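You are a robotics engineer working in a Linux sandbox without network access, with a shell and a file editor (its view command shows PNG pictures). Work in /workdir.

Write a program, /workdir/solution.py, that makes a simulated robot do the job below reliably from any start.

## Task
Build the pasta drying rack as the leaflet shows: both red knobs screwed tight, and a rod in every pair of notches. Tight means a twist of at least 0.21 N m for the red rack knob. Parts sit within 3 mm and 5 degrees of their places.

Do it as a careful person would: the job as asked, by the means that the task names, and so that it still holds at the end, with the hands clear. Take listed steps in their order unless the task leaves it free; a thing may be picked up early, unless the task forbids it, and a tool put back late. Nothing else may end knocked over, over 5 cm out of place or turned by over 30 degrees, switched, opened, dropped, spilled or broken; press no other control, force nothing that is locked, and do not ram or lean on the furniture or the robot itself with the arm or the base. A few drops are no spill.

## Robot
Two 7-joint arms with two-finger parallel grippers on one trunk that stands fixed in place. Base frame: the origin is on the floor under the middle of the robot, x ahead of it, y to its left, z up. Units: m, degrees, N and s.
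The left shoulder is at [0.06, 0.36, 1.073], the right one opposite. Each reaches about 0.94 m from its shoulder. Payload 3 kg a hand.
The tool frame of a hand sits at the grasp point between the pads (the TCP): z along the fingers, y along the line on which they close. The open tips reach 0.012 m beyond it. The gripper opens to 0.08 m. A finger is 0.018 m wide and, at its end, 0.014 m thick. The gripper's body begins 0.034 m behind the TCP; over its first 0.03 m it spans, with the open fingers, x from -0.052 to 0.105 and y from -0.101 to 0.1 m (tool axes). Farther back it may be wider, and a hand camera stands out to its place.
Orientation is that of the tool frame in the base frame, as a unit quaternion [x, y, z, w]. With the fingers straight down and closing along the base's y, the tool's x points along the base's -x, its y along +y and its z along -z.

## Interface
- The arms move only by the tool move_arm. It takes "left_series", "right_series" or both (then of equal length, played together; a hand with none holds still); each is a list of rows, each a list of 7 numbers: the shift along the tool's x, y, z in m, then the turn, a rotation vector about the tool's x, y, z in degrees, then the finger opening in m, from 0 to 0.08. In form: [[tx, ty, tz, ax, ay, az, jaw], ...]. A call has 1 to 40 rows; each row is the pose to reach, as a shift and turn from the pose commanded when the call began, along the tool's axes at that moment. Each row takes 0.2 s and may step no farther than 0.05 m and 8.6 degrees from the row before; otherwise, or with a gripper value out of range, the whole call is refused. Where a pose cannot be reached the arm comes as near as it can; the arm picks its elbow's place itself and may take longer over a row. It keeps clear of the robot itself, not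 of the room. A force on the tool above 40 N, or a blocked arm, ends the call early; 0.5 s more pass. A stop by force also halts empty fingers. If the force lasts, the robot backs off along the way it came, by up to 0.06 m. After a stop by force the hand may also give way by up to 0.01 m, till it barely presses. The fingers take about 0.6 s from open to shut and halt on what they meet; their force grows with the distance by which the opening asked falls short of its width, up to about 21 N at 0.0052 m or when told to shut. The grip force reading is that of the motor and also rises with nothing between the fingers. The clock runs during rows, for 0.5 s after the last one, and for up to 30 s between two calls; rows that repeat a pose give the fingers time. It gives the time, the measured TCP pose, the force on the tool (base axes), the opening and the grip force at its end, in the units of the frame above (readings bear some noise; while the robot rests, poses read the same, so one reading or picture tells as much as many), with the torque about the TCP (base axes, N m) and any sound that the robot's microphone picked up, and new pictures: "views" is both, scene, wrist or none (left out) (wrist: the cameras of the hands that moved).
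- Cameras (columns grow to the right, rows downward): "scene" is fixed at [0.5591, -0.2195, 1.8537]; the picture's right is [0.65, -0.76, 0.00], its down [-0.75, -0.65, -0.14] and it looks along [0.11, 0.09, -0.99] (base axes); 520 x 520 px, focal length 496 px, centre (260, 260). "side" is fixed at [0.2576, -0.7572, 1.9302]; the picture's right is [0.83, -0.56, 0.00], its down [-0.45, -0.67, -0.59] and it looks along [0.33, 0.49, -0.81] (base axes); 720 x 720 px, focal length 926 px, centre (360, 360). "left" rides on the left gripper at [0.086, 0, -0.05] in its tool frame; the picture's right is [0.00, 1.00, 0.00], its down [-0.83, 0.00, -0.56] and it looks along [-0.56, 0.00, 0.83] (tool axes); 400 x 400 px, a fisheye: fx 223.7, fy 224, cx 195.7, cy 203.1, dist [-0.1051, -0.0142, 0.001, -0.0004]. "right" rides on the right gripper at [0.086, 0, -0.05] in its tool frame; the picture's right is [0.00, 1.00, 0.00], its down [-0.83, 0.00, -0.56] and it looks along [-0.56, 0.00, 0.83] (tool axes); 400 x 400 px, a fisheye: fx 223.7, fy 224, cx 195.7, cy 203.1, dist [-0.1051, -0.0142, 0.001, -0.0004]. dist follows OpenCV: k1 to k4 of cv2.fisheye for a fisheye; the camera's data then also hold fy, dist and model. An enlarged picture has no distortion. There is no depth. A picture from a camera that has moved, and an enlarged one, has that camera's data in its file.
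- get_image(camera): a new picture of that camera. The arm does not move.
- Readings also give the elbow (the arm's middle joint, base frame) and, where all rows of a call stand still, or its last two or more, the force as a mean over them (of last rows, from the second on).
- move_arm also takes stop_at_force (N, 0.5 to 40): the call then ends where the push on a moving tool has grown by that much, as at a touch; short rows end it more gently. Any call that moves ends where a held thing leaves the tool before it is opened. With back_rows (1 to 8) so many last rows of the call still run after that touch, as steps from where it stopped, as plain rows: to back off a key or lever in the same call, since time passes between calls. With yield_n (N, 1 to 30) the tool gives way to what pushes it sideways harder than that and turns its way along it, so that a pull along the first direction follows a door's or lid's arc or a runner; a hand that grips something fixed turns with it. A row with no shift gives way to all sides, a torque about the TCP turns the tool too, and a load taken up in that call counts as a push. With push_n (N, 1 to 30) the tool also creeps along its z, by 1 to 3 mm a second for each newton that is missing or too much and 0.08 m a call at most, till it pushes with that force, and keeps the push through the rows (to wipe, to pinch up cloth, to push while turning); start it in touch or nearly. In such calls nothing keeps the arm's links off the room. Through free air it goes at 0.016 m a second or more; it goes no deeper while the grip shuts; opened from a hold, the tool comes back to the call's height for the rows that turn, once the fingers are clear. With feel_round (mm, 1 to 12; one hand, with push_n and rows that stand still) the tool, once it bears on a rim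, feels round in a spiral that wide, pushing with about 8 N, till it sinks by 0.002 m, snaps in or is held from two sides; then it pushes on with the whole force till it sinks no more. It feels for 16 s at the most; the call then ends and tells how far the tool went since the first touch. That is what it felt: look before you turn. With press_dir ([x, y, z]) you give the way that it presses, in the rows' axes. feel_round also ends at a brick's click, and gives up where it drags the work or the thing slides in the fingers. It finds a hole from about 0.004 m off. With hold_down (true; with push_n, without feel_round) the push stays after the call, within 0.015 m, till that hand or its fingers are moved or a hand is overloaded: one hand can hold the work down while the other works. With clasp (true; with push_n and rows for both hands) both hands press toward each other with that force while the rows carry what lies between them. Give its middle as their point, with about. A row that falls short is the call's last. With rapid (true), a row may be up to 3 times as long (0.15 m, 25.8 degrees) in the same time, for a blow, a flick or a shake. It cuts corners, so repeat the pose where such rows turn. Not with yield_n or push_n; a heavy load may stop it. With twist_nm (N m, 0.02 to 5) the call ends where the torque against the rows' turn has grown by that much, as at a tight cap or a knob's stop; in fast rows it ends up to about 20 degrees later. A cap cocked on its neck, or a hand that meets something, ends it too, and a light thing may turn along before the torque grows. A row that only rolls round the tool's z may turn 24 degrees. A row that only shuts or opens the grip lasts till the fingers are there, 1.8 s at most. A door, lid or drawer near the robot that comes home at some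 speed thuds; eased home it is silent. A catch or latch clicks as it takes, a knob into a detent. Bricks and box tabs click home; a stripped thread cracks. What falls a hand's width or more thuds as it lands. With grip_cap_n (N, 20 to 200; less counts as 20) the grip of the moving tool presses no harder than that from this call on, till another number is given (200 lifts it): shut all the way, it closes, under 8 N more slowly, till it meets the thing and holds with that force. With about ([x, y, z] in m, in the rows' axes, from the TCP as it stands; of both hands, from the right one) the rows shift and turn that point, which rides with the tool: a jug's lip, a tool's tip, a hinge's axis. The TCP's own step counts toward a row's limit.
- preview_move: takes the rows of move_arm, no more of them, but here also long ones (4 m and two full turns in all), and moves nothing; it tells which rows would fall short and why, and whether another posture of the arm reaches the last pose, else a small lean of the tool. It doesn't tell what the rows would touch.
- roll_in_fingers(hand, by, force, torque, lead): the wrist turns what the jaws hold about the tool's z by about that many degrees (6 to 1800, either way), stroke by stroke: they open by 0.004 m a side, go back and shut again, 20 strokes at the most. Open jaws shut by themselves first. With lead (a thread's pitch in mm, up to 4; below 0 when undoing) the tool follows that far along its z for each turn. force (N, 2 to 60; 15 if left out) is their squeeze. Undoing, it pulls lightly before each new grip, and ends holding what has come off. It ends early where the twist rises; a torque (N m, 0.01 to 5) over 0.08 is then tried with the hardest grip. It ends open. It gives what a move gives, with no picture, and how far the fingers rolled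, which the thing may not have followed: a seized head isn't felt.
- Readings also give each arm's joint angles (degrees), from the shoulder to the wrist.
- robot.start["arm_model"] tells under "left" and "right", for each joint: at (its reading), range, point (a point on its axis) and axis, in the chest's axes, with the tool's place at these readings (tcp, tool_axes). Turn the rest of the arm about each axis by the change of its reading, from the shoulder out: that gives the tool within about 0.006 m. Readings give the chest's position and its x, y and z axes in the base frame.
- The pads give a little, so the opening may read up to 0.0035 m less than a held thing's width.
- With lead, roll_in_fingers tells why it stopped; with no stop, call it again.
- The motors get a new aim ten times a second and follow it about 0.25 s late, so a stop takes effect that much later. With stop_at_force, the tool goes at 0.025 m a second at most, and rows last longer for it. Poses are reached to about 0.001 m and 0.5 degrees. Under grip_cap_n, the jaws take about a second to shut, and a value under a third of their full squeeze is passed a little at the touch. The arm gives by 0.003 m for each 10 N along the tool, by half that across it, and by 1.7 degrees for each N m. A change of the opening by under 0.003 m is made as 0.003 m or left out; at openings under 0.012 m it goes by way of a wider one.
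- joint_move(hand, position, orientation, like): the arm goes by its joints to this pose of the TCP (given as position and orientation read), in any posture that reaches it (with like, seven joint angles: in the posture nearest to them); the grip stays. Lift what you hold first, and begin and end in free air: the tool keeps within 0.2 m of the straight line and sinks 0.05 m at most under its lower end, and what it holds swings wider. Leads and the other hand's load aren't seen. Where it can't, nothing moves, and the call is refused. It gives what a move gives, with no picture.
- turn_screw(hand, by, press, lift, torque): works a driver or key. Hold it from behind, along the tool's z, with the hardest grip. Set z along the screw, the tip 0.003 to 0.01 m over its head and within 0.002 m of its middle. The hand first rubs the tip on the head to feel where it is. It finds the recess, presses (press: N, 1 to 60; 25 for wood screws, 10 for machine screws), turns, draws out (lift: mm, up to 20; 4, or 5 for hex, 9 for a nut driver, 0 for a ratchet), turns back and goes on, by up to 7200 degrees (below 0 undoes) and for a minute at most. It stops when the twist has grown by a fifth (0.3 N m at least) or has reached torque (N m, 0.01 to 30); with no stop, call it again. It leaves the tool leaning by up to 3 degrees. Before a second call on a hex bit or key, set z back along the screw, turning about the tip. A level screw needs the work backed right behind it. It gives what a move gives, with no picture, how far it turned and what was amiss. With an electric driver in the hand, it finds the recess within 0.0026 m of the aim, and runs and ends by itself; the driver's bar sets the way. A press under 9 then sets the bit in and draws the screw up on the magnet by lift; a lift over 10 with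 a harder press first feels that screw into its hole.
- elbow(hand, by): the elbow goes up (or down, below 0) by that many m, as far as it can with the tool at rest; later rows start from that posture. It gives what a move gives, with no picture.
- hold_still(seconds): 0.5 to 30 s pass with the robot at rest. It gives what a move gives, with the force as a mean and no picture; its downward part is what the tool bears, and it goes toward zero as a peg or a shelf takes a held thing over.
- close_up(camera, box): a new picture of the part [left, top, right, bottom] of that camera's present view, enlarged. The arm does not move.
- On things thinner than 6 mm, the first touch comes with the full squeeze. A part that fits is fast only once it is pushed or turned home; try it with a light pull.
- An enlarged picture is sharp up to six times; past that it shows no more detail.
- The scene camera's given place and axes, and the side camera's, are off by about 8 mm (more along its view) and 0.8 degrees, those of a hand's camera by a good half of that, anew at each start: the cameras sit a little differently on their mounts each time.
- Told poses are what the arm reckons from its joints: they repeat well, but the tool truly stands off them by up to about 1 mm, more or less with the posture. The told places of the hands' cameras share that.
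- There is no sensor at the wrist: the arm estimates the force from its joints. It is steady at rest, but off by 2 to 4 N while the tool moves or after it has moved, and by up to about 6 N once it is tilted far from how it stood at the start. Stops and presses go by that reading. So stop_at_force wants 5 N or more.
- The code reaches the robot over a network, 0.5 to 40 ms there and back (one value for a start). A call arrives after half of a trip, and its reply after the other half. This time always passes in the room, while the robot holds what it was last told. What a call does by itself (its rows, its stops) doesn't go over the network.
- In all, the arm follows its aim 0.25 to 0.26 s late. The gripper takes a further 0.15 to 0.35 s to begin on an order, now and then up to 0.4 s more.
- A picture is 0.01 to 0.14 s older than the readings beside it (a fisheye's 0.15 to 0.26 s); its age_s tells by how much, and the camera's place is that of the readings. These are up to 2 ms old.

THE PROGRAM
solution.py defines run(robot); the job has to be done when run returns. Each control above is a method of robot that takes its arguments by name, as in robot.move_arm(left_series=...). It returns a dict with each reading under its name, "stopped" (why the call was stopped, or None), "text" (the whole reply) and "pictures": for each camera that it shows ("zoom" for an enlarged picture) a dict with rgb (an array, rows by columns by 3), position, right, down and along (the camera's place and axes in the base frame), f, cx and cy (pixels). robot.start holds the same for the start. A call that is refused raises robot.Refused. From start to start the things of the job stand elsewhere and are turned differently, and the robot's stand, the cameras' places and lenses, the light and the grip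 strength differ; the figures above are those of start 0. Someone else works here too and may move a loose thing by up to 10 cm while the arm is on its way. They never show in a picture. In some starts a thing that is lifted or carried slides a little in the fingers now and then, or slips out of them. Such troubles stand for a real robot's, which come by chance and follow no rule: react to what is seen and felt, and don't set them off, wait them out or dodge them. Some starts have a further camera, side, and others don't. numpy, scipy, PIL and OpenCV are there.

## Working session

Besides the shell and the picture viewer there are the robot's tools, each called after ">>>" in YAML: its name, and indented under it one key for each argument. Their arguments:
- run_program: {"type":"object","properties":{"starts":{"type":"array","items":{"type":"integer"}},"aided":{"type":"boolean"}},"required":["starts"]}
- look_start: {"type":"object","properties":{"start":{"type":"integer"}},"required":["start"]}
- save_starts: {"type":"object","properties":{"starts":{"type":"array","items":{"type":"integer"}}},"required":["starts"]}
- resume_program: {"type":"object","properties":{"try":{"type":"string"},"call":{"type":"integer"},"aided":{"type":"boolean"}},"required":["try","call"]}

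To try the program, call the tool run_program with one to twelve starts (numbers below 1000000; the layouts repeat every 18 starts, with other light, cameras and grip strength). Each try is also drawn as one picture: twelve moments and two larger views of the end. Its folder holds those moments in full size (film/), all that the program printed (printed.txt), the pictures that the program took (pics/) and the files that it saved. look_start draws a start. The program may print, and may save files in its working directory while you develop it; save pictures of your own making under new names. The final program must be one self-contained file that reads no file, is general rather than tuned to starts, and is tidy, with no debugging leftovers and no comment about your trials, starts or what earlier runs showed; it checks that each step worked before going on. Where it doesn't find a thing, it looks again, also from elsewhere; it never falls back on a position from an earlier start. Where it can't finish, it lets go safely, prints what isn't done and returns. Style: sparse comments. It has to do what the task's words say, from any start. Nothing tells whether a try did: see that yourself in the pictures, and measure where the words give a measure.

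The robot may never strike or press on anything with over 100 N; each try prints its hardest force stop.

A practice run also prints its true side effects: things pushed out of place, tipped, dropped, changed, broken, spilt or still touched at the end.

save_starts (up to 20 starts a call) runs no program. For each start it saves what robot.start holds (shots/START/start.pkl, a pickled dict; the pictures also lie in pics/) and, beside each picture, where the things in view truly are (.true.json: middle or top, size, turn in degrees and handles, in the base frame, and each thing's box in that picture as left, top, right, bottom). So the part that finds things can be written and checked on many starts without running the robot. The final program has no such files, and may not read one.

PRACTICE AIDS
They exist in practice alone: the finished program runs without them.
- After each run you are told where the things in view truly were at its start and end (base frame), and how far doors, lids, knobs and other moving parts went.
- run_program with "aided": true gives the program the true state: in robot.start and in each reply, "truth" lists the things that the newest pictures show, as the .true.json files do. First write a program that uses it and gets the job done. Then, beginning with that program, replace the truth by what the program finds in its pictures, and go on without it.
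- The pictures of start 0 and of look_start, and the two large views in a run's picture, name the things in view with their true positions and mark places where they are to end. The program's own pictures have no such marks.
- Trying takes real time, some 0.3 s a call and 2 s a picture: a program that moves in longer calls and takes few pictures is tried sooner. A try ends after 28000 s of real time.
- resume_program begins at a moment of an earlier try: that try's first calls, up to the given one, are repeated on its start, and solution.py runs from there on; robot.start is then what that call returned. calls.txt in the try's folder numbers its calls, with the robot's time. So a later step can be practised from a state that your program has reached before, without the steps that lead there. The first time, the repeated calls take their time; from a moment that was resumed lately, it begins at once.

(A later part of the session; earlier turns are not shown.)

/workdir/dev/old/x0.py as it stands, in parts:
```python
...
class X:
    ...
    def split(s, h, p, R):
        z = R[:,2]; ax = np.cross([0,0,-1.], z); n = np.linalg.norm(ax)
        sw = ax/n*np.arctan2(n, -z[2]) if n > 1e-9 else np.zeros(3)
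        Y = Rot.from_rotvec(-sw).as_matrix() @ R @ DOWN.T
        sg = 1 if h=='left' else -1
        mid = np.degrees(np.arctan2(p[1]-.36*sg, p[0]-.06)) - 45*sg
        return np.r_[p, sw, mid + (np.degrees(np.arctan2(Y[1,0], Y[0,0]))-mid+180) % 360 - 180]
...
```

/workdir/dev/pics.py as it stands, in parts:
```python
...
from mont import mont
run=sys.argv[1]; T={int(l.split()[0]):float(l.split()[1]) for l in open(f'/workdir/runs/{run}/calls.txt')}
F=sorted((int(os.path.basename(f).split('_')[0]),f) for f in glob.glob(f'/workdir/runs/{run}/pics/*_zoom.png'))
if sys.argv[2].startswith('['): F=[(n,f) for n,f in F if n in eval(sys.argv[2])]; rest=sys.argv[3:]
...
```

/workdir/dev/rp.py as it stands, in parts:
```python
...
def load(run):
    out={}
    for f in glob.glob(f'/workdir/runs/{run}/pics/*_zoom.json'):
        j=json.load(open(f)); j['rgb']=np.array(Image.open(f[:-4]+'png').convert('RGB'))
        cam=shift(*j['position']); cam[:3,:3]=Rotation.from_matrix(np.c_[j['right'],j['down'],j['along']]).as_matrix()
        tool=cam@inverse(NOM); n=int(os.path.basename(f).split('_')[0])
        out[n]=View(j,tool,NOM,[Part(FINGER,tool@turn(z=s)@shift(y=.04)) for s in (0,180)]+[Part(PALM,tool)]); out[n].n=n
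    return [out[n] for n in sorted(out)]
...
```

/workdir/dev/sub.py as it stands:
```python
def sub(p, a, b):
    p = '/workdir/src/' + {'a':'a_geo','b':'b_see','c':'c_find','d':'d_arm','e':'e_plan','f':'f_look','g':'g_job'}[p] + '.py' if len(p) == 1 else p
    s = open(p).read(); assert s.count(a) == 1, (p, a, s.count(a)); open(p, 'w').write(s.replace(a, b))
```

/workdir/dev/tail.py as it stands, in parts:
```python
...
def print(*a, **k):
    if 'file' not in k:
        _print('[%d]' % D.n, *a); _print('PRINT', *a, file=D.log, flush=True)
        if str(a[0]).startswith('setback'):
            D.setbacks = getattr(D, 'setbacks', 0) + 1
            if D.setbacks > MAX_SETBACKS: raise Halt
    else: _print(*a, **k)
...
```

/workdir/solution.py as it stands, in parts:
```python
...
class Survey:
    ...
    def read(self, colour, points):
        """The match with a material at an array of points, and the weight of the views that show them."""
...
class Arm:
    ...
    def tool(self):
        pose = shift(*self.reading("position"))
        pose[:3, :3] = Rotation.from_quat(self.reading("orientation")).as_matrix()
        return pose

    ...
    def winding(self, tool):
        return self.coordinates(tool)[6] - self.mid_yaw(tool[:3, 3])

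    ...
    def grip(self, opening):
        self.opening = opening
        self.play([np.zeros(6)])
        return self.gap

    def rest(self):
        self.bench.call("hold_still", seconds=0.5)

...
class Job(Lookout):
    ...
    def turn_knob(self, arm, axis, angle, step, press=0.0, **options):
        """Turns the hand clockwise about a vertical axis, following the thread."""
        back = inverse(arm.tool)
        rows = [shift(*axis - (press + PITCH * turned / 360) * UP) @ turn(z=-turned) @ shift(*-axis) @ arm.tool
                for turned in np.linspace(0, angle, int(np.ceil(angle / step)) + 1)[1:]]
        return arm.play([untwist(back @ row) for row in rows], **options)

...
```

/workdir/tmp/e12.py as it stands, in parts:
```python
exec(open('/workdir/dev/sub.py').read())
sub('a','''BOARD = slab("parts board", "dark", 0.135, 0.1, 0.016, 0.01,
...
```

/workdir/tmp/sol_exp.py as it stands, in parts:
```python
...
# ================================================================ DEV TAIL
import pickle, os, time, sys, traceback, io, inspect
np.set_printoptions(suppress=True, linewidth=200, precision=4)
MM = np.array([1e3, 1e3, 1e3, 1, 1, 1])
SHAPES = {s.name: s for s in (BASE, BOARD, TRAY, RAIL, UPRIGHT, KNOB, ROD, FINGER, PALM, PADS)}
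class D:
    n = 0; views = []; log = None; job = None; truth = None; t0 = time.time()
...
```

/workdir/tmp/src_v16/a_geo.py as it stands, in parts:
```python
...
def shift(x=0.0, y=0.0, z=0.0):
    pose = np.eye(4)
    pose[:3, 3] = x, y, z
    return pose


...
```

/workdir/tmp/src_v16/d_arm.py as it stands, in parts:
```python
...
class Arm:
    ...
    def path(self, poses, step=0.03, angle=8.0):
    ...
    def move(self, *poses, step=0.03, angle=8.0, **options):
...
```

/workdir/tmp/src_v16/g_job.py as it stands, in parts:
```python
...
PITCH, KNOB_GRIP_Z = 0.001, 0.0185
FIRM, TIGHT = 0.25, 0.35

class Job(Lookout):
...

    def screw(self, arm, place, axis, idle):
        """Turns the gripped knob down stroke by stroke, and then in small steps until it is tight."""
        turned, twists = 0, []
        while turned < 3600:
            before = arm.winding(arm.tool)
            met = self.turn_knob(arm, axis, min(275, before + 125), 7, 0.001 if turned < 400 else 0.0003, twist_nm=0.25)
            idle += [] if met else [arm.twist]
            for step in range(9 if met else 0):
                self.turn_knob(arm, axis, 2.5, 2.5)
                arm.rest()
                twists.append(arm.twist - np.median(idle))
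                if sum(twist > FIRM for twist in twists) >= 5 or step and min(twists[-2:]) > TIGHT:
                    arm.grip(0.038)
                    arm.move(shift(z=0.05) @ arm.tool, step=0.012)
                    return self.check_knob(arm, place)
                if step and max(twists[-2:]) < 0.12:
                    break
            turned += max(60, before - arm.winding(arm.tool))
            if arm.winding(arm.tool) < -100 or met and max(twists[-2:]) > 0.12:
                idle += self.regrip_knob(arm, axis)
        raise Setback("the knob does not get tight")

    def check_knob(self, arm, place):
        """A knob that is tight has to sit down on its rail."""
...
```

View /workdir/tmp/a.png

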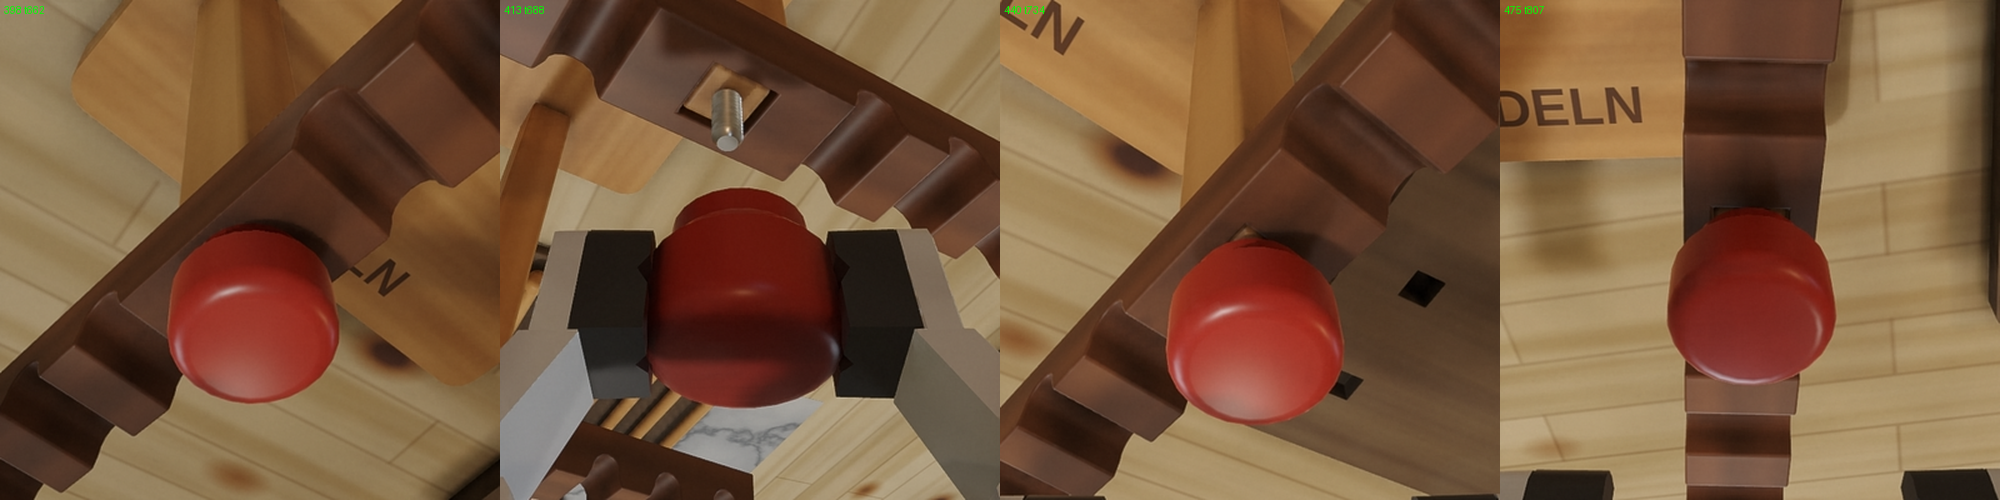

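```bash
cd /workdir && python - <<'EOF'
import glob,os
run='055_start118'
C=[l.split() for l in open(f'runs/{run}/calls.txt')]
P=sorted(int(os.path.basename(f).split('_')[0]) for f in glob.glob(f'runs/{run}/pics/*_zoom.png'))
cl=[int(c[0]) for c in C if c[3]=='close_up']
print(len(P),len(cl),len(C))
M=dict(zip(cl,P))
prev=0
out=[]
for c in C:
    n,t=int(c[0]),float(c[1])
    if cl[P.index(398)]-62<=n<=cl[P.index(440)]+1 or cl[P.index(475)]<=n<=cl[P.index(475)]+70:
        out.append('%d:%s%.1f%s'%(n,c[3][0],t-prev,'[pic%d]'%M[n] if n in M else ''))
    prev=t
print(' '.join(out))
EOF
grep -n "twist\|torque" dev/tail.py | head; ls runs/054_start125
```

```text
120 120 820
294:m0.7 295:h1.0 296:m0.9 297:m2.2 298:m0.7 299:m1.1 300:m9.3 301:m1.1 302:m3.3 303:m0.7 304:m1.1 305:m4.1 306:m0.7 307:h1.0 308:m0.7 309:h1.0 310:m0.7 311:h1.0 312:m0.8 313:h1.0 314:m0.7 315:h1.0 316:m0.7 317:h1.0 318:m4.3 319:m0.7 320:h1.1 321:m0.7 322:h1.0 323:m0.7 324:h1.0 325:m3.9 326:m1.1 327:m3.3 328:m0.7 329:m1.1 330:m9.1 331:m0.7 332:h1.0 333:m0.7 334:h1.0 335:m3.9 336:m1.1 337:m3.2 338:m0.7 339:m1.1 340:m1.0 341:m0.7 342:h1.0 343:m0.7 344:h1.0 345:m0.7 346:h1.0 347:m0.8 348:h1.0 349:m0.7 350:h1.0 351:m0.7 352:h1.0 353:m1.1 354:m1.5 355:h1.0 356:c0.0[pic398] 357:m5.1 358:h1.0 359:c0.0[pic401] 360:m1.4 361:m0.9 362:m0.9 363:m1.0 364:m1.7 365:m1.1 366:m1.3 367:m6.0 368:h1.0 369:c0.0[pic412] 370:c0.0[pic413] 371:m1.3 372:m0.9 373:m1.0 374:m0.9 375:m1.3 376:m1.2 377:m5.1 378:m1.0 379:m3.1 380:m0.7 381:m1.1 382:m1.7 383:m0.7 384:h1.0 385:m0.7 386:h1.0 387:m0.7 388:h1.0 389:m0.8 390:h1.0 391:m0.7 392:h1.0 393:m1.1 394:m1.5 395:h1.0 396:c0.0[pic440] 397:m0.9 430:c0.0[pic475] 431:m2.8 432:m0.7 433:m1.3 434:m0.7 435:m1.1 436:m10.2 437:m1.1 438:m3.1 439:m0.7 440:m1.3 441:m9.3 442:m1.2 443:m3.1 444:m0.7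 445:m1.1 446:m8.5 447:m0.9 448:m3.3 449:m0.7 450:m0.9 451:m5.4 452:m0.7 453:h1.0 454:m0.7 455:h1.0 456:m1.7 457:m0.7 458:h1.0 459:m0.7 460:h1.0 461:m4.9 462:m1.2 463:m3.1 464:m0.7 465:m1.1 466:m8.1 467:m1.1 468:m3.2 469:m0.7 470:m1.5 471:m1.2 472:m0.7 473:h1.0 474:m0.7 475:h1.0 476:m2.8 477:m0.7 478:h1.0 479:m0.7 480:h1.0 481:m5.9 482:m1.1 483:m3.1 484:m0.8 485:m1.1 486:m8.5 487:m0.9 488:m3.1 489:m0.7 490:m1.3 491:m2.2 492:m0.7 493:h1.1 494:m0.7 495:h1.0 496:m0.7 497:h1.0 498:m3.5 499:m0.7 500:h1.0
29:             c[:3], 'yaw%.1f sl%.0f' % (c[6], slant(arm.tool)), 'F', reply[h + '_contact_force'], 'T', reply[h + '_torque'], 'gap', reply[h + '_finger_gap'], reply[h + '_grasp_force'], 'q', ' '.join('%d' % q for q in reply[h + '_joint angles']))
67:             'moved', (untwist(inverse(F) @ seen.pose @ inverse(part.pose) @ F) * MM).round(1), versus(seen, views))
calls.txt
film
film.png
log.pkl
log.txt
pics
printed.txt
solution.py
states
```

```bash
cd /workdir && cp solution.py tmp/final_v16.py && cat src/[a-z]_*.py > solution.py && cat >> solution.py <<'EOF'


def run(robot):
    job = Job(robot); arm = job.left; arm.opening = 0
    def show(tag):
        r = job.readings
        knob = [t['centre'] + [t.get('turn')] for t in r.get('truth') or [] if 'knob' in t['name']]
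        print(tag, np.round(arm.tool[:3, 3], 4), 'wind %.0f' % arm.winding(arm.tool), 'F', r['left_contact_force'], 'T', r['left_torque'], 'gap', arm.gap, 'q', np.round(r['left_joint angles']), knob)
    show('start'); print(robot.start['text'][:300])
    axis = arm.tool[:3, 3].copy()
    for i in range(12):
        job.turn_knob(arm, axis, 2.5, 2.5); arm.rest(); show('step%d' % i)
    arm.grip(0.038); arm.rest(); show('open')
    job.turn_knob(arm, axis, 5, 2.5); arm.rest(); show('open turned')
    arm.grip(0); arm.rest(); show('shut')
    for i in range(4):
        job.turn_knob(arm, axis, 2.5, 2.5); arm.rest(); show('step%d' % i)
    for i in range(6):
        job.turn_knob(arm, axis, 28, 7); show('moved'); arm.rest(); show('big%d' % i)
    r = robot.get_image(camera='left'); print([t for t in r.get('truth', []) if 'knob' in t['name'] or 'upright' in t['name']])
EOF
grep -n "^== screw" -A48 runs/054_start125/log.txt | cut -c1-190 | sed -n 1,60p
```

```text
380:== screw call 199 real 409 ['place4']
381-200 t310 move L 17 turn_knob<screw<set_knob<fill {'twist_nm': 0.25} [0.7504 0.1534 0.9602] yaw-186.5 sl0 F [-0.9, -0.3, 2.0] T [-0.14, 0.06, 0.02] gap 0.0282 35.4 q 27 37 -14 81 9 62 -17
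382-201 t311 move L 1 grip<regrip_knob<screw<set_knob  [0.7502 0.1536 0.959 ] yaw-186.7 sl0 F [0.5, 0.5, -0.3] T [-0.05, -0.01, 0.06] gap 0.0381 0.1 q 27 37 -14 81 9 62 -175
383-202 t314 move L 13 regrip_knob<screw<set_knob<fill  [0.7498 0.1541 0.9587] yaw78.9 sl0 F [0.5, -0.2, -1.1] T [0.04, 0.01, -0.02] gap 0.0381 0.0 q 54 52 -55 79 43 71 74
384-203 t314 move L 1 regrip_knob<screw<set_knob<fill  [0.7509 0.1531 0.9577] yaw78.0 sl0 F [-0.2, -0.5, 0.0] T [0.25, -0.1, 0.19] gap 0.0381 0.0 q 54 52 -55 78 43 71 73
385-204 t316 move L 1 grip<regrip_knob<screw<set_knob  [0.7508 0.1531 0.9578] yaw78.0 sl0 F [-0.6, 0.6, 1.7] T [0.1, -0.07, 0.21] gap 0.0285 35.2 q 54 51 -55 79 43 71 73
386-205 t324 move L 38 turn_knob<screw<set_knob<fill {'twist_nm': 0.25} [0.7502 0.1535 0.9571] yaw-186.8 sl0 F [0.2, -0.2, 1.9] T [0.03, 0.01, -0.01] gap 0.0285 34.6 q 27 37 -14 81 10 61 -17
387-206 t325 move L 1 grip<regrip_knob<screw<set_knob  [0.7499 0.1535 0.9555] yaw-186.8 sl0 F [-0.4, -0.2, -0.1] T [0.07, -0.02, -0.03] gap 0.0387 0.1 q 27 37 -14 81 10 61 -175
388-207 t328 move L 13 regrip_knob<screw<set_knob<fill  [0.7502 0.1535 0.9551] yaw78.8 sl0 F [0.6, 1.1, 0.2] T [-0.07, 0.07, 0.02] gap 0.0387 0.0 q 55 52 -56 79 44 70 74
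389-208 t328 move L 1 regrip_knob<screw<set_knob<fill  [0.7502 0.1533 0.9571] yaw78.1 sl0 F [-0.1, 0.3, -0.9] T [-0.05, -0.13, 0.03] gap 0.0387 0.1 q 54 52 -56 79 43 71 73
390-209 t330 move L 1 grip<regrip_knob<screw<set_knob  [0.7501 0.1533 0.9571] yaw78.1 sl0 F [-0.2, 0.2, -0.1] T [-0.1, -0.07, 0.04] gap 0.0288 35.2 q 54 52 -56 79 44 71 73
391-210 t338 move L 38 turn_knob<screw<set_knob<fill {'twist_nm': 0.25} [0.7502 0.153  0.9563] yaw-187.2 sl0 F [0.3, -0.7, 2.2] T [-0.03, 0.05, 0.01] gap 0.0288 34.7 q 27 37 -13 82 9 61 -175
392-211 t339 move L 1 grip<regrip_knob<screw<set_knob  [0.7501 0.1531 0.9554] yaw-186.7 sl0 F [0.1, 0.2, -1.0] T [0.01, -0.03, -0.01] gap 0.0378 0.2 q 27 37 -13 82 9 61 -175
393-212 t342 move L 13 regrip_knob<screw<set_knob<fill  [0.7505 0.1533 0.9551] yaw78.6 sl0 F [0.1, 1.9, -0.8] T [-0.09, -0.03, 0.02] gap 0.0378 0.1 q 54 52 -55 79 43 70 74
394-213 t343 move L 1 regrip_knob<screw<set_knob<fill  [0.7504 0.1532 0.9575] yaw78.1 sl0 F [0.9, -0.8, -1.6] T [0.11, 0.07, 0.07] gap 0.0378 0.2 q 54 51 -55 79 43 71 73
395-214 t344 move L 1 grip<regrip_knob<screw<set_knob  [0.7503 0.1531 0.9575] yaw78.1 sl0 F [0.7, -0.8, -1.5] T [0.1, 0.08, 0.09] gap 0.0291 35.2 q 54 51 -55 79 42 71 73
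396-215 t352 move L 38 turn_knob<screw<set_knob<fill {'twist_nm': 0.25} [0.7503 0.1536 0.9568] yaw-187.1 sl0 F [-0.5, 0.1, 2.2] T [-0.02, -0.09, -0.05] gap 0.0291 35.3 q 26 37 -13 81 9 61 -1
397-216 t353 move L 1 grip<regrip_knob<screw<set_knob  [0.7503 0.1536 0.9557] yaw-187.1 sl0 F [0.4, 0.5, -0.3] T [-0.1, -0.01, -0.02] gap 0.0381 0.1 q 26 37 -13 81 9 61 -175
398-217 t356 move L 13 regrip_knob<screw<set_knob<fill  [0.7505 0.1538 0.9567] yaw78.9 sl0 F [-0.3, 0.3, -0.1] T [0.03, -0.03, -0.06] gap 0.0381 0.0 q 55 52 -57 79 44 71 73
399-218 t357 move L 1 regrip_knob<screw<set_knob<fill  [0.7505 0.1535 0.9564] yaw78.0 sl0 F [0.3, 0.4, -0.5] T [-0.07, -0.04, 0.03] gap 0.0381 0.0 q 54 52 -56 79 44 72 73
400-219 t358 move L 1 grip<regrip_knob<screw<set_knob  [0.7505 0.1535 0.9564] yaw78.0 sl0 F [0.3, 0.5, -0.6] T [-0.09, -0.09, 0.02] gap 0.0288 34.5 q 54 52 -56 79 44 71 73
401-220 t366 move L 38 turn_knob<screw<set_knob<fill {'twist_nm': 0.25} [0.7497 0.1529 0.9557] yaw-186.8 sl1 F [0.9, 1.5, -0.9] T [-0.12, 0.01, -0.03] gap 0.0288 34.7 q 27 37 -13 82 9 61 -17
402-221 t368 move L 1 grip<regrip_knob<screw<set_knob  [0.7497 0.1528 0.9557] yaw-186.7 sl1 F [0.9, 1.4, -0.9] T [-0.09, 0.0, -0.04] gap 0.0378 0.0 q 27 37 -13 82 9 61 -174
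403-222 t371 move L 13 regrip_knob<screw<set_knob<fill  [0.7501 0.1531 0.9552] yaw78.7 sl0 F [-0.9, 0.7, -1.1] T [-0.05, -0.21, -0.01] gap 0.0378 0.1 q 55 52 -56 79 44 70 73
404-223 t372 move L 1 regrip_knob<screw<set_knob<fill  [0.75   0.1533 0.9571] yaw77.9 sl0 F [-0.2, 0.3, -0.3] T [0.04, -0.07, 0.05] gap 0.0378 0.1 q 54 52 -56 79 44 71 73
405-224 t373 move L 1 grip<regrip_knob<screw<set_knob  [0.7498 0.1536 0.9566] yaw77.9 sl0 F [-0.3, 0.2, 0.1] T [0.0, -0.07, 0.02] gap 0.0285 35.2 q 54 52 -56 79 44 71 73
406-225 t382 move L 38 turn_knob<screw<set_knob<fill {'twist_nm': 0.25} [0.7503 0.1531 0.9557] yaw-186.7 sl0 F [-0.5, 1.2, -0.5] T [-0.08, -0.08, 0.05] gap 0.0282 35.1 q 26 37 -13 81 9 61 -1
407-226 t384 move L 1 grip<regrip_knob<screw<set_knob  [0.7503 0.1529 0.9557] yaw-186.7 sl0 F [-0.4, 1.0, -0.7] T [-0.12, -0.1, 0.05] gap 0.0384 0.0 q 26 37 -13 81 9 61 -174
408-227 t387 move L 13 regrip_knob<screw<set_knob<fill  [0.75   0.153  0.9556] yaw78.9 sl0 F [0.1, 1.3, -0.6] T [-0.07, -0.01, -0.06] gap 0.0384 0.1 q 55 52 -56 79 44 71 74
409-228 t387 move L 1 regrip_knob<screw<set_knob<fill  [0.7511 0.1528 0.9566] yaw78.1 sl0 F [0.4, 0.0, -0.6] T [0.08, 0.0, 0.0] gap 0.0384 0.1 q 54 52 -56 78 44 72 73
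410-229 t389 move L 1 grip<regrip_knob<screw<set_knob  [0.751  0.1528 0.9572] yaw77.6 sl0 F [0.1, 1.2, 0.4] T [-0.1, 0.02, 0.02] gap 0.0262 34.6 q 54 52 -56 78 44 72 73
411-230 t398 move L 38 turn_knob<screw<set_knob<fill {'twist_nm': 0.25} [0.7502 0.1541 0.9564] yaw-186.5 sl0 F [0.7, 0.0, 0.4] T [-0.03, 0.11, 0.1] gap 0.0262 35.3 q 27 37 -13 82 9 61 -175
412-231 t399 move L 1 grip<regrip_knob<screw<set_knob  [0.7502 0.1541 0.9564] yaw-186.5 sl0 F [0.9, 0.1, 0.4] T [0.0, 0.11, 0.08] gap 0.0384 0.1 q 27 37 -13 82 9 61 -175
413-232 t402 move L 13 regrip_knob<screw<set_knob<fill  [0.7501 0.155  0.9561] yaw78.6 sl0 F [0.4, 0.1, -1.6] T [0.0, 0.0, -0.02] gap 0.0384 0.0 q 55 52 -56 80 44 70 73
414-233 t402 move L 1 regrip_knob<screw<set_knob<fill  [0.7502 0.1528 0.9571] yaw78.6 sl0 F [0.1, 1.1, 0.7] T [-0.18, -0.09, -0.02] gap 0.0384 0.1 q 54 52 -56 79 43 71 73
415-234 t404 move L 1 grip<regrip_knob<screw<set_knob  [0.7502 0.1528 0.9571] yaw78.0 sl0 F [0.3, 1.0, 0.4] T [-0.19, 0.01, 0.02] gap 0.0262 35.1 q 54 52 -56 79 43 71 73
416-235 t412 move L 38 turn_knob<screw<set_knob<fill {'twist_nm': 0.25} [0.7505 0.1529 0.9561] yaw-186.3 sl0 F [0.6, 1.1, -1.6] T [-0.11, 0.05, 0.11] gap 0.0262 34.7 q 27 38 -14 81 10 62 -17
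417-236 t413 move L 1 grip<regrip_knob<screw<set_knob  [0.7505 0.1529 0.9562] yaw-186.3 sl0 F [0.7, 1.1, -1.7] T [-0.1, 0.06, 0.1] gap 0.0384 0.0 q 27 38 -14 81 10 62 -174
418-237 t416 move L 13 regrip_knob<screw<set_knob<fill  [0.7514 0.1528 0.956 ] yaw78.2 sl0 F [-0.1, 0.2, -0.9] T [0.01, -0.1, -0.06] gap 0.0384 0.2 q 54 52 -56 78 44 71 73
419-238 t416 move L 1 regrip_knob<screw<set_knob<fill  [0.7498 0.154  0.9567] yaw78.1 sl0 F [1.2, -0.3, -0.4] T [0.04, 0.09, -0.04] gap 0.0384 0.0 q 54 52 -56 79 44 71 73
420-239 t418 move L 1 grip<regrip_knob<screw<set_knob  [0.7498 0.154  0.9567] yaw78.1 sl0 F [1.2, -0.4, -0.3] T [0.04, 0.07, -0.02] gap 0.0262 34.4 q 54 52 -56 79 44 71 73
421-240 t426 move L 38 turn_knob<screw<set_knob<fill {'twist_nm': 0.25} [0.7501 0.153  0.9565] yaw-105.3 sl0 F [0.2, 0.0, -0.6] T [-0.04, -0.05, 0.11] gap 0.0262 34.5 q 37 40 -28 81 19 63 -9
422-   >> stopped in row 27 (left hand): the torque grew by the amount asked; the commanded pose is now the measured one
423-   STOPPED: stopped in row 27 (left hand): the torque grew by the amount asked; the commanded pose is now the measured one
424-241 t426 move L 1 turn_knob<screw<set_knob<fill  [0.7501 0.1529 0.9565] yaw-107.1 sl0 F [-0.5, -0.3, 0.0] T [0.17, 0.0, 0.33] gap 0.0262 34.6 q 37 40 -27 81 19 63 -100
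425-242 t428 hold L 0 rest<screw<set_knob<fill  [0.75   0.1528 0.9565] yaw-107.2 sl0 F [-0.4, -0.2, -0.2] T [0.19, -0.04, 0.3] gap 0.0262 35.1 q 37 40 -27 81 19 63 -100
426-243 t428 move L 1 turn_knob<screw<set_knob<fill  [0.75   0.1527 0.9565] yaw-109.6 sl0 F [-0.1, 0.3, -0.3] T [0.07, -0.11, 0.41] gap 0.0262 34.9 q 37 40 -27 81 19 63 -102
427-244 t429 hold L 0 rest<screw<set_knob<fill  [0.75   0.1528 0.9565] yaw-109.7 sl0 F [-0.1, 0.3, -0.4] T [0.04, -0.08, 0.35] gap 0.0262 34.7 q 37 40 -27 81 19 63 -102
428-245 t430 move L 1 turn_knob<screw<set_knob<fill  [0.7499 0.1527 0.9565] yaw-112.2 sl0 F [0.4, -0.1, -1.3] T [0.06, 0.0, 0.3] gap 0.0262 35.3 q 36 40 -26 81 18 63 -105
--
472:== screw call 274 real 665 ['place5']
473-275 t467 move L 18 turn_knob<screw<set_knob<fill {'twist_nm': 0.25} [0.6432 0.0075 0.963 ] yaw-201.0 sl1 F [1.8, 1.2, 3.3] T [-0.12, 0.08, 0.02] gap 0.0262 34.9 q 40 29 -11 94 6 56 -173
474-276 t468 move L 1 grip<regrip_knob<screw<set_knob  [0.643  0.008  0.9619] yaw-201.1 sl1 F [0.7, 0.2, 1.3] T [-0.05, 0.05, -0.01] gap 0.0384 0.1 q 40 29 -11 94 6 56 -173
475-277 t471 move L 13 regrip_knob<screw<set_knob<fill  [0.6436 0.0082 0.9618] yaw64.3 sl1 F [-0.1, 0.1, -0.7] T [0.0, -0.02, -0.01] gap 0.0384 0.1 q 74 43 -55 92 37 64 74
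476-278 t472 move L 1 regrip_knob<screw<set_knob<fill  [0.6438 0.0066 0.957 ] yaw63.3 sl0 F [-0.5, -0.5, -1.4] T [0.08, -0.1, 0.1] gap 0.0384 0.1 q 73 43 -54 91 38 64 73
477-279 t473 move L 1 grip<regrip_knob<screw<set_knob  [0.6439 0.0065 0.957 ] yaw63.3 sl0 F [-0.7, -0.4, -1.3] T [0.07, -0.1, 0.09] gap 0.0275 34.7 q 73 43 -54 91 38 64 73
478-280 t481 move L 38 turn_knob<screw<set_knob<fill {'twist_nm': 0.25} [0.6464 0.0065 0.9562] yaw-201.1 sl0 F [0.9, 1.1, 3.0] T [0.0, 0.25, -0.05] gap 0.0272 34.8 q 39 30 -9 92 6 57 -173
479-281 t482 move L 1 grip<regrip_knob<screw<set_knob  [0.6465 0.0066 0.9551] yaw-201.1 sl0 F [1.8, 0.8, 0.0] T [-0.07, 0.14, 0.07] gap 0.0384 0.1 q 39 30 -9 92 6 57 -173
480-282 t485 move L 13 regrip_knob<screw<set_knob<fill  [0.6463 0.0058 0.9556] yaw64.5 sl0 F [0.1, -0.5, -0.6] T [0.14, -0.08, 0.01] gap 0.0384 0.0 q 72 43 -53 90 37 65 74
481-283 t486 move L 1 regrip_knob<screw<set_knob<fill  [0.6448 0.0073 0.9563] yaw63.3 sl0 F [0.3, -0.3, -1.3] T [0.08, 0.05, -0.07] gap 0.0384 0.1 q 72 43 -53 91 37 64 73
```

>>> resume_program:
  try: "055_start118"
  call: 382
  aided: true

```text
start 118: the program crashed; ended at 648 s after 0 calls; force stops 0; side effects: dryer knob is still touched; picture: runs/056_start118/film.png
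truly, at the start (base frame, m): pasta rack base middle [0.781, -0.066, 0.755], turned 138.0 degrees; pasta rack upright middle [0.836, 0.222, 0.843], turned -90.0 degrees; notched rail middle [0.835, 0.37, 0.765], turned 73.0 degrees; pasta rack upright middle [0.766, 0.222, 0.843], turned -90.0 degrees; notched rail middle [0.751, 0.294, 0.765], turned -90.0 degrees; drying rod middle [0.663, -0.365, 0.76], turned 177.0 degrees; drying rod middle [0.692, -0.367, 0.76], turned -3.0 degrees; drying rod middle [0.723, -0.369, 0.76], turned 177.0 degrees; drying rod middle [0.753, -0.371, 0.76], turned 177.0 degrees; drying rod middle [0.783, -0.373, 0.76], turned 177.0 degrees; drying rod middle [0.813, -0.374, 0.76], turned 177.0 degrees; drying rod middle [0.842, -0.376, 0.76], turned -3.0 degrees; drying rod middle [0.873, -0.378, 0.76], turned 177.0 degrees; red rack knob middle [0.701, 0.221, 0.767], turned -90.0 degrees; red rack knob middle [0.785, 0.142, 0.751], turned 62.0 degrees; pasta rack parts board middle [0.751, 0.282, 0.752], turned -90.0 degrees
truly, at the end (base frame, m): pasta rack base middle [0.675, -0.011, 0.755], turned 82.0 degrees; pasta rack upright middle [0.663, -0.1, 0.85], turned -97.0 degrees; notched rail middle [0.688, 0.078, 0.929], turned 80.0 degrees; pasta rack upright middle [0.687, 0.078, 0.851], turned 171.0 degrees; notched rail middle [0.663, -0.1, 0.929], turned -100.0 degrees; drying rod middle [0.663, -0.365, 0.76], turned 177.0 degrees; drying rod middle [0.692, -0.367, 0.76], turned -3.0 degrees; drying rod middle [0.723, -0.369, 0.76], turned 177.0 degrees; drying rod middle [0.753, -0.371, 0.76], turned 177.0 degrees; drying rod middle [0.783, -0.373, 0.76], turned 177.0 degrees; drying rod middle [0.813, -0.374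, 0.76], turned 177.0 degrees; drying rod middle [0.842, -0.376, 0.76], turned -3.0 degrees; drying rod middle [0.873, -0.378, 0.76], turned 177.0 degrees; red rack knob middle [0.663, -0.1, 0.949], turned -119.0 degrees; red rack knob middle [0.688, 0.077, 0.955], turned -114.0 degrees; pasta rack parts board middle [0.751, 0.282, 0.752], turned -90.0 degrees
Traceback (most recent call last):
  File "solution.py", line 2226, in run
    job = Job(robot); arm = job.left; arm.opening = 0
  File "solution.py", line 1756, in __init__
    super().__init__(robot)
    ~~~~~~~~~~~~~~~~^^^^^^^
  File "solution.py", line 1427, in __init__
    super().__init__(robot)
    ~~~~~~~~~~~~~~~~^^^^^^^
  File "solution.py", line 1003, in __init__
    self.arms = self.left, self.right = Arm(self, "left"), Arm(self, "right")
                                        ~~~^^^^^^^^^^^^^^
  File "solution.py", line 784, in __init__
    self.lens = start["pictures"][side]
                ~~~~~~~~~~~~~~~~~^^^^^^
KeyError: 'left'
```

```bash
cd /workdir && cp solution.py tmp/exp_knob.py && cp tmp/final_v16.py solution.py
```

```text
(no output)
```

```bash
cd /workdir && cmp solution.py tmp/final_v16.py && python - <<'EOF'
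t=open('/workdir/tmp/exp_knob.py').read()
t=t.replace("    job = Job(robot); arm = job.left; arm.opening = 0\n","""    import pickle
    first = dict(robot.start); shot = pickle.load(open('/workdir/shots/0/start.pkl', 'rb'))
    robot.start = {**shot, **first, 'pictures': shot['pictures']}
    job = Job(robot); arm = job.left; arm.opening = 0
""")
open('/workdir/solution.py','w').write(t)
EOF
ls shots/0/start.pkl; python3 -m py_compile solution.py
```

```text
shots/0/start.pkl
```

>>> resume_program:
  try: "055_start118"
  call: 382
  aided: true

```text
start 118: the program ran to its end; ended at 695 s after 51 calls; force stops 0; side effects: dryer knob is still touched; picture: runs/057_start118/film.png
truly, at the start (base frame, m): pasta rack base middle [0.781, -0.066, 0.755], turned 138.0 degrees; pasta rack upright middle [0.836, 0.222, 0.843], turned -90.0 degrees; notched rail middle [0.835, 0.37, 0.765], turned 73.0 degrees; pasta rack upright middle [0.766, 0.222, 0.843], turned -90.0 degrees; notched rail middle [0.751, 0.294, 0.765], turned -90.0 degrees; drying rod middle [0.663, -0.365, 0.76], turned 177.0 degrees; drying rod middle [0.692, -0.367, 0.76], turned -3.0 degrees; drying rod middle [0.723, -0.369, 0.76], turned 177.0 degrees; drying rod middle [0.753, -0.371, 0.76], turned 177.0 degrees; drying rod middle [0.783, -0.373, 0.76], turned 177.0 degrees; drying rod middle [0.813, -0.374, 0.76], turned 177.0 degrees; drying rod middle [0.842, -0.376, 0.76], turned -3.0 degrees; drying rod middle [0.873, -0.378, 0.76], turned 177.0 degrees; red rack knob middle [0.701, 0.221, 0.767], turned -90.0 degrees; red rack knob middle [0.785, 0.142, 0.751], turned 62.0 degrees; pasta rack parts board middle [0.751, 0.282, 0.752], turned -90.0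 degrees
truly, at the end (base frame, m): pasta rack base middle [0.675, -0.011, 0.755], turned 82.0 degrees; pasta rack upright middle [0.663, -0.1, 0.85], turned -97.0 degrees; notched rail middle [0.689, 0.077, 0.929], turned 79.0 degrees; pasta rack upright middle [0.688, 0.077, 0.851], turned 170.0 degrees; notched rail middle [0.663, -0.1, 0.929], turned -100.0 degrees; drying rod middle [0.663, -0.365, 0.76], turned 177.0 degrees; drying rod middle [0.692, -0.367, 0.76], turned -3.0 degrees; drying rod middle [0.723, -0.369, 0.76], turned 177.0 degrees; drying rod middle [0.753, -0.371, 0.76], turned 177.0 degrees; drying rod middle [0.783, -0.373, 0.76], turned 177.0 degrees; drying rod middle [0.813, -0.374, 0.76], turned 177.0 degrees; drying rod middle [0.842, -0.376, 0.76], turned -3.0 degrees; drying rod middle [0.873, -0.378, 0.76], turned 177.0 degrees; red rack knob middle [0.663, -0.1, 0.949], turned -119.0 degrees; red rack knob middle [0.689, 0.077, 0.954], turned 35.0 degrees; pasta rack parts board middle [0.751, 0.282, 0.752], turned -90.0 degrees
 0.077, 0.954, None]]
moved [0.6873 0.077  0.9563] wind 10 F [-0.1, -0.2, 0.3] T [0.03, 0.5, 0.06] gap 0.0275 q [ 37.  32. -16.  92.   9.  58. -41.] [[0.663, -0.1, 0.949, None], [0.687, 0.078, 0.954, None]]
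big1 [0.6872 0.0768 0.9563] wind 10 F [0.2, -0.1, 0.2] T [0.08, 0.45, 0.07] gap 0.0275 q [ 37.  32. -16.  92.   9.  58. -40.] [[0.663, -0.1, 0.949, None], [0.687, 0.077, 0.954, None]]
moved [0.6875 0.0772 0.9563] wind -18 F [-2.1, 0.5, 0.3] T [0.19, 0.37, 0.12] gap 0.0275 q [ 33.  31. -10.  92.   6.  57. -67.] [[0.663, -0.1, 0.949, None], [0.687, 0.078, 0.954, None]]
big2 [0.6875 0.0772 0.9563] wind -18 F [-1.5, 0.4, 0.2] T [0.17, 0.23, 0.12] gap 0.0275 q [ 33.  31. -10.  92.   6.  57. -67.] [[0.663, -0.1, 0.949, None], [0.687, 0.078, 0.954, None]]
moved [0.6882 0.0773 0.9563] wind -47 F [-1.4, 1.3, 0.1] T [0.03, 0.21, -0.04] gap 0.0275 q [ 30.  31.  -7.  92.   4.  57. -94.] [[0.663, -0.1, 0.949, None], [0.688, 0.078, 0.954, None]]
big3 [0.6882 0.0771 0.9563] wind -46 F [-1.7, 1.7, 0.6] T [0.19, 0.31, 0.03] gap 0.0275 q [ 30.  31.  -7.  92.   4.  57. -94.] [[0.663, -0.1, 0.949, None], [0.688, 0.078, 0.954, None]]
moved [0.6882 0.0767 0.9562] wind -75 F [-1.6, 0.4, 0.6] T [0.27, 0.12, -0.02] gap 0.0275 q [  26.   31.   -2.   92.    1.   57. -120.] [[0.663, -0.1, 0.949, None], [0.689, 0.077, 0.954, None]]
big4 [0.6881 0.0767 0.9562] wind -75 F [-1.8, 0.7, 0.6] T [0.27, 0.05, -0.03] gap 0.0275 q [  26.   31.   -2.   92.    1.   57. -120.] [[0.663, -0.1, 0.949, None], [0.689, 0.077, 0.954, None]]
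moved [0.6881 0.0763 0.9562] wind -103 F [-1.2, 1.1, -0.5] T [0.2, 0.08, -0.02] gap 0.0275 q [  22.   31.    4.   92.   -2.   57. -146.] [[0.663, -0.1, 0.949, None], [0.689, 0.077, 0.954, None]]
big5 [0.688  0.0764 0.9561] wind -103 F [-1.0, 0.9, -0.5] T [0.16, 0.05, -0.01] gap 0.0275 q [  22.   31.    3.   92.   -2.   56. -146.] [[0.663, -0.1, 0.949, None], [0.689, 0.077, 0.954, None]]
[{'name': 'pasta rack upright', 'centre': [0.663, -0.1, 0.85], 'size': [0.022, 0.022, 0.199], 'yaw': -97.0, 'tilt': 0, 'foot_top_z': [0.751, 0.95]}, {'name': 'pasta rack upright', 'centre': [0.688, 0.077, 0.851], 'size': [0.022, 0.022, 0.199], 'yaw': 170.0, 'tilt': 1, 'foot_top_z': [0.751, 0.95]}, {'name': 'red rack knob', 'centre': [0.663, -0.1, 0.949], 'size': [0.029, 0.029, 0.022], 'yaw': -119.0, 'tilt': 0, 'foot_top_z': [0.938, 0.96]}, {'name': 'red rack knob', 'centre': [0.689, 0.077, 0.954], 'size': [0.029, 0.029, 0.022], 'yaw': 35.0, 'tilt': 1, 'foot_top_z': [0.943, 0.965]}]
```

```bash
cd /workdir && cp solution.py tmp/exp_knob.py && cp tmp/final_v16.py solution.py
```

```text
(no output)
```

```bash
cd /workdir && cmp solution.py tmp/final_v16.py && echo final-in-place; sed 's/\[\[0.663, -0.1, 0.949, None\], //; s/q \[.*\] \[0/ [0/' runs/057_start118/printed.txt | cut -c1-150 | head -30
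```

```text
final-in-place
start [0.6877 0.0768 0.9566] wind 110 F [-0.4, 1.0, 1.3] T [0.0, 0.3, 0.22] gap 0.0273  [0.688, 0.077, 0.955, None]]
clock: 647.6
left_position: [0.6877, 0.0768, 0.9566]
left_orientation: [-0.35, 0.937, 0.001, -0.002]
left_contact_force: [-0.4, 1.0, 1.3]
left_torque: [0.0, 0.3, 0.22]
left_finger_gap: 0.0273
left_grasp_force: 44.5
left_joint angles: [50.8, 35.5, -32.8, 90.9, 21.4, 60.3, 53.0]
left_elbow: [0.2459, 0
step0 [0.6877 0.0768 0.9566] wind 108 F [-0.5, 0.6, 1.2] T [0.18, 0.28, 0.21] gap 0.0273  [0.688, 0.077, 0.955, None]]
step1 [0.6876 0.0768 0.9566] wind 106 F [-2.1, 0.5, 0.8] T [0.22, 0.06, 0.22] gap 0.0271  [0.688, 0.077, 0.955, None]]
step2 [0.6876 0.0769 0.9566] wind 103 F [-2.3, 0.4, 0.2] T [0.21, 0.04, 0.26] gap 0.0271  [0.688, 0.077, 0.955, None]]
step3 [0.6875 0.0769 0.9566] wind 101 F [-0.7, 0.1, -0.1] T [0.39, 0.2, 0.19] gap 0.0271  [0.688, 0.077, 0.955, None]]
step4 [0.6874 0.0768 0.9566] wind 98 F [-0.8, 1.5, -1.0] T [0.31, 0.26, 0.21] gap 0.0271  [0.688, 0.077, 0.955, None]]
step5 [0.6876 0.0769 0.9566] wind 95 F [-0.8, 2.0, -0.4] T [0.12, 0.27, 0.11] gap 0.0271  [0.688, 0.077, 0.955, None]]
step6 [0.6875 0.0768 0.9566] wind 93 F [-1.2, 2.1, -0.1] T [0.19, 0.14, 0.03] gap 0.0271  [0.688, 0.077, 0.955, None]]
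step7 [0.6875 0.0768 0.9566] wind 91 F [-1.1, 1.7, 0.4] T [0.26, 0.12, 0.15] gap 0.0271  [0.688, 0.077, 0.955, None]]
step8 [0.6874 0.0768 0.9566] wind 88 F [-0.5, 0.6, 0.3] T [0.34, 0.1, 0.16] gap 0.0271  [0.688, 0.077, 0.954, None]]
step9 [0.6876 0.0769 0.9566] wind 86 F [-0.9, 0.5, 0.2] T [0.19, 0.07, 0.15] gap 0.0271  [0.688, 0.077, 0.954, None]]
step10 [0.6876 0.0769 0.9566] wind 83 F [-0.9, 0.4, -0.2] T [0.17, 0.04, 0.11] gap 0.0268  [0.688, 0.077, 0.954, None]]
step11 [0.6876 0.0769 0.9566] wind 80 F [-1.0, 1.1, -0.5] T [0.19, -0.06, 0.07] gap 0.0268  [0.688, 0.077, 0.954, None]]
open [0.6876 0.0769 0.9566] wind 80 F [-0.7, 1.0, -0.5] T [0.2, -0.06, 0.04] gap 0.0378  [0.687, 0.078, 0.954, None]]
open turned [0.6876 0.0769 0.9565] wind 76 F [-1.3, 1.2, 0.9] T [0.12, -0.02, -0.03] gap 0.0378  [0.687, 0.078, 0.954, None]]
shut [0.6876 0.077  0.9565] wind 76 F [-1.2, 1.4, 1.0] T [0.11, -0.02, -0.01] gap 0.0277  [0.687, 0.077, 0.954, None]]
step0 [0.6876 0.0769 0.9565] wind 73 F [-0.2, 1.6, 0.9] T [0.15, 0.09, -0.05] gap 0.0277  [0.687, 0.077, 0.954, None]]
step1 [0.6876 0.0769 0.9565] wind 71 F [0.0, 1.5, 0.2] T [0.06, 0.19, -0.11] gap 0.0275  [0.687, 0.077, 0.954, None]]
step2 [0.6876 0.0769 0.9565] wind 68 F [-1.2, 0.6, 0.6] T [0.17, 0.05, -0.08] gap 0.0275  [0.687, 0.077, 0.954, None]]
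step3 [0.6876 0.0769 0.9565] wind 66 F [-1.3, 0.3, -0.4] T [0.18, 0.01, -0.08] gap 0.0275  [0.687, 0.077, 0.954, None]]
moved [0.6877 0.0768 0.9564] wind 37 F [-0.6, 0.5, 1.5] T [0.07, 0.21, 0.13] gap 0.0275  [0.687, 0.077, 0.954, None]]
```

```bash
cd /workdir && cat > tmp/t9.py <<'EOF'
import re,glob,numpy as np
D=[];F=[]
def T(l): 
    m=re.search(r' T \[([^\]]*)\] gap (\S+) (\S+)',l); return (float(m.group(1).split(',')[2]),float(m.group(3))) if m else None
for f in sorted(glob.glob('/workdir/runs/0[345]*/log.txt')):
    L=[l for l in open(f) if re.match(r'\d+ t\d+ (move|hold)',l) and T(l)]
    for i,l in enumerate(L[1:-1],1):
        if ' grip<screw<' in l and 'rest<screw' in L[i-1]:
            D.append((f.split('/')[3],T(L[i-1])[0],T(l)[0],T(L[i-1])[1]))
        if 'grip<regrip_knob<screw' in l and 'turn_knob' in L[i-1] and 'twist_nm' in L[i-1] and T(l)[1]<5:
            F.append(T(L[i-1])[0]-T(l)[0])
d=np.array([x[1]-x[2] for x in D]); print(len(D),'tight: held-open',np.sort(d).round(2)); print('held',np.sort([x[1] for x in D]).round(2)); print('grip',np.sort([x[3] for x in D]).round(0))
print([x for x in D if x[1]-x[2]<0.24])
F=np.array(F); print(len(F),'free: mean %.3f sd %.3f'%(F.mean(),F.std()),np.sort(F)[-12:].round(2))
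EOF
python tmp/t9.py
```

```text
52 tight: held-open [0.18 0.22 0.27 0.28 0.28 0.28 0.3  0.3  0.3  0.3  0.3  0.32 0.33 0.34
 0.35 0.35 0.35 0.35 0.36 0.36 0.36 0.37 0.37 0.37 0.38 0.38 0.38 0.38
 0.38 0.38 0.39 0.4  0.4  0.41 0.41 0.41 0.42 0.42 0.43 0.43 0.43 0.43
 0.44 0.44 0.45 0.45 0.47 0.49 0.49 0.52 0.52 0.62]
held [0.23 0.26 0.28 0.29 0.29 0.29 0.29 0.29 0.3  0.3  0.34 0.34 0.34 0.35
 0.35 0.36 0.36 0.36 0.37 0.37 0.39 0.4  0.4  0.4  0.41 0.41 0.41 0.42
 0.42 0.43 0.43 0.43 0.44 0.44 0.45 0.46 0.46 0.46 0.47 0.47 0.49 0.49
 0.49 0.53 0.53 0.54 0.56 0.57 0.57 0.59 0.61 0.61]
grip [21. 21. 21. 21. 23. 23. 24. 24. 25. 26. 27. 27. 28. 28. 28. 28. 28. 28.
 30. 30. 31. 31. 32. 33. 35. 35. 35. 35. 36. 36. 36. 36. 37. 37. 37. 38.
 38. 40. 40. 41. 41. 41. 41. 41. 42. 42. 42. 43. 44. 44. 45. 45.]
[('048_start51', 0.35, 0.13, 28.1), ('048_start54', 0.41, 0.23, 21.3)]
460 free: mean 0.010 sd 0.061 [0.15 0.15 0.16 0.16 0.17 0.18 0.19 0.2  0.21 0.22 0.25 0.42]
```

```bash
cd /workdir && python - <<'EOF'
exec(open('/workdir/dev/sub.py').read())
sub('g','FIRM, TIGHT = 0.25, 0.35','BORNE, FIRM, TIGHT = 0.22, 0.25, 0.35')
sub('g','''                    arm.grip(0.038)
                    arm.move(shift(z=0.05) @ arm.tool, step=0.012)
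                    return self.check_knob(arm, place)
''','''                    if self.borne_twist(arm) > BORNE:
                        arm.move(shift(z=0.05) @ arm.tool, step=0.012)
                        return self.check_knob(arm, place)
                    del twists[:-2]
                    break
''')
sub('g','''    def screw(self, arm, place, axis, idle):
''','''    def borne_twist(self, arm):
        """Opens the fingers and gives the twist that goes with that, which is free of the reading's drift."""
        held = arm.twist
        arm.grip(0.038)
        return held - arm.twist

    def screw(self, arm, place, axis, idle):
''')
EOF
cat > dev/calls.py <<'EOF'
"""calls.py RUN pic_from pic_to : the calls between two pictures"""
import glob,os,sys,json,numpy as np
run,a,b=sys.argv[1],int(sys.argv[2]),int(sys.argv[3])
C=[l.split() for l in open(f'/workdir/runs/{run}/calls.txt')]
P=sorted(int(os.path.basename(f).split('_')[0]) for f in glob.glob(f'/workdir/runs/{run}/pics/*_zoom.png'))
cl=[int(c[0]) for c in C if c[3]=='close_up']; M=dict(zip(cl,P)); prev=0; out=[]
for c in C:
    n,t=int(c[0]),float(c[1])
    if cl[P.index(a)]<=n<=cl[P.index(b)]: out.append('%d:%s%.1f%s'%(n,c[3][0],t-prev,'[pic%d]'%M[n] if n in M else ''))
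    prev=t
print(' '.join(out))
EOF
python dev/calls.py 055_start119 416 472; python - <<'EOF'
import json
for n in (423,433,437,440,462): print(n,json.load(open(f'/workdir/runs/055_start119/pics/{n}_zoom.json')))
EOF
grep -h "out of reach" runs/0[45]*/log.txt | cut -c1-260 | sed 's/[0-9.]\+/N/g' | sort | uniq -c | sort -rn | head; grep -c "fell short" runs/0[345]*/printed.txt | grep -v ":0"
```

```text
372:c0.0[pic416] 373:m1.4 374:m1.7 375:m1.1 376:m1.4 377:m3.6 378:h1.0 379:c0.1[pic423] 380:m1.2 381:m0.9 382:m0.9 383:m0.9 384:m2.0 385:m1.1 386:m1.9 387:m1.7 388:h1.1 389:c0.0[pic433] 390:m10.8 391:h1.0 392:c0.0[pic437] 393:m13.3 394:h1.0 395:c0.0[pic440] 396:m1.4 397:m0.9 398:m1.0 399:m0.9 400:m1.7 401:m1.2 402:m1.3 403:m4.4 404:m5.3 405:m1.5 406:m0.9 407:m1.0 408:m1.1 409:m0.7 410:m1.3 411:m1.9 412:m5.9 413:m1.4 414:m6.6 415:h1.0 416:c0.1[pic462] 417:m1.2 418:m0.9 419:m1.9 420:m1.0 421:m1.9 422:m3.0 423:m4.0 424:h1.0 425:c0.1[pic472]
423 {'position': [0.8001, 0.2149, 0.8796], 'right': [-0.9673, 0.2536, -0.007], 'down': [0.2492, 0.9551, 0.1602], 'along': [0.0473, 0.1532, -0.9871], 'f': 560.6, 'cx': 229.5, 'cy': -81.1, 'age_s': 0.243}
433 {'position': [0.8188, 0.2134, 0.9279], 'right': [-1.0, 0.0016, 0.0008], 'down': [0.0018, 0.9564, 0.2923], 'along': [-0.0003, 0.2923, -0.9564], 'f': 1003.9, 'cx': 193.1, 'cy': 193.8, 'age_s': 0.224}
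437 {'position': [0.8654, 0.3596, 0.9024], 'right': [0.8676, -0.4973, -0.0005], 'down': [-0.411, -0.7176, 0.5622], 'along': [-0.2799, -0.4875, -0.827], 'f': 947.2, 'cx': 199.2, 'cy': 200.4, 'age_s': 0.236}
440 {'position': [0.7854, 0.2766, 0.9049], 'right': [-0.2439, -0.9698, -0.0024], 'down': [-0.9451, 0.2382, -0.2239], 'along': [0.2177, -0.0523, -0.9746], 'f': 1098.8, 'cx': 212.9, 'cy': 192.2, 'age_s': 0.24}
462 {'position': [0.6369, 0.3104, 0.8064], 'right': [0.5804, 0.7737, -0.2543], 'down': [0.5247, -0.1166, 0.8432], 'along': [0.6227, -0.6228, -0.4736], 'f': 606.8, 'cx': 214.4, 'cy': -107.8, 'age_s': 0.221}
      1    >> left hand out of reach, approached as far as the arm can: row N (row N: the arm can't take that pose from this posture; short by N m and N degrees)
runs/033_start5/printed.txt:2
runs/055_start119/printed.txt:4
```

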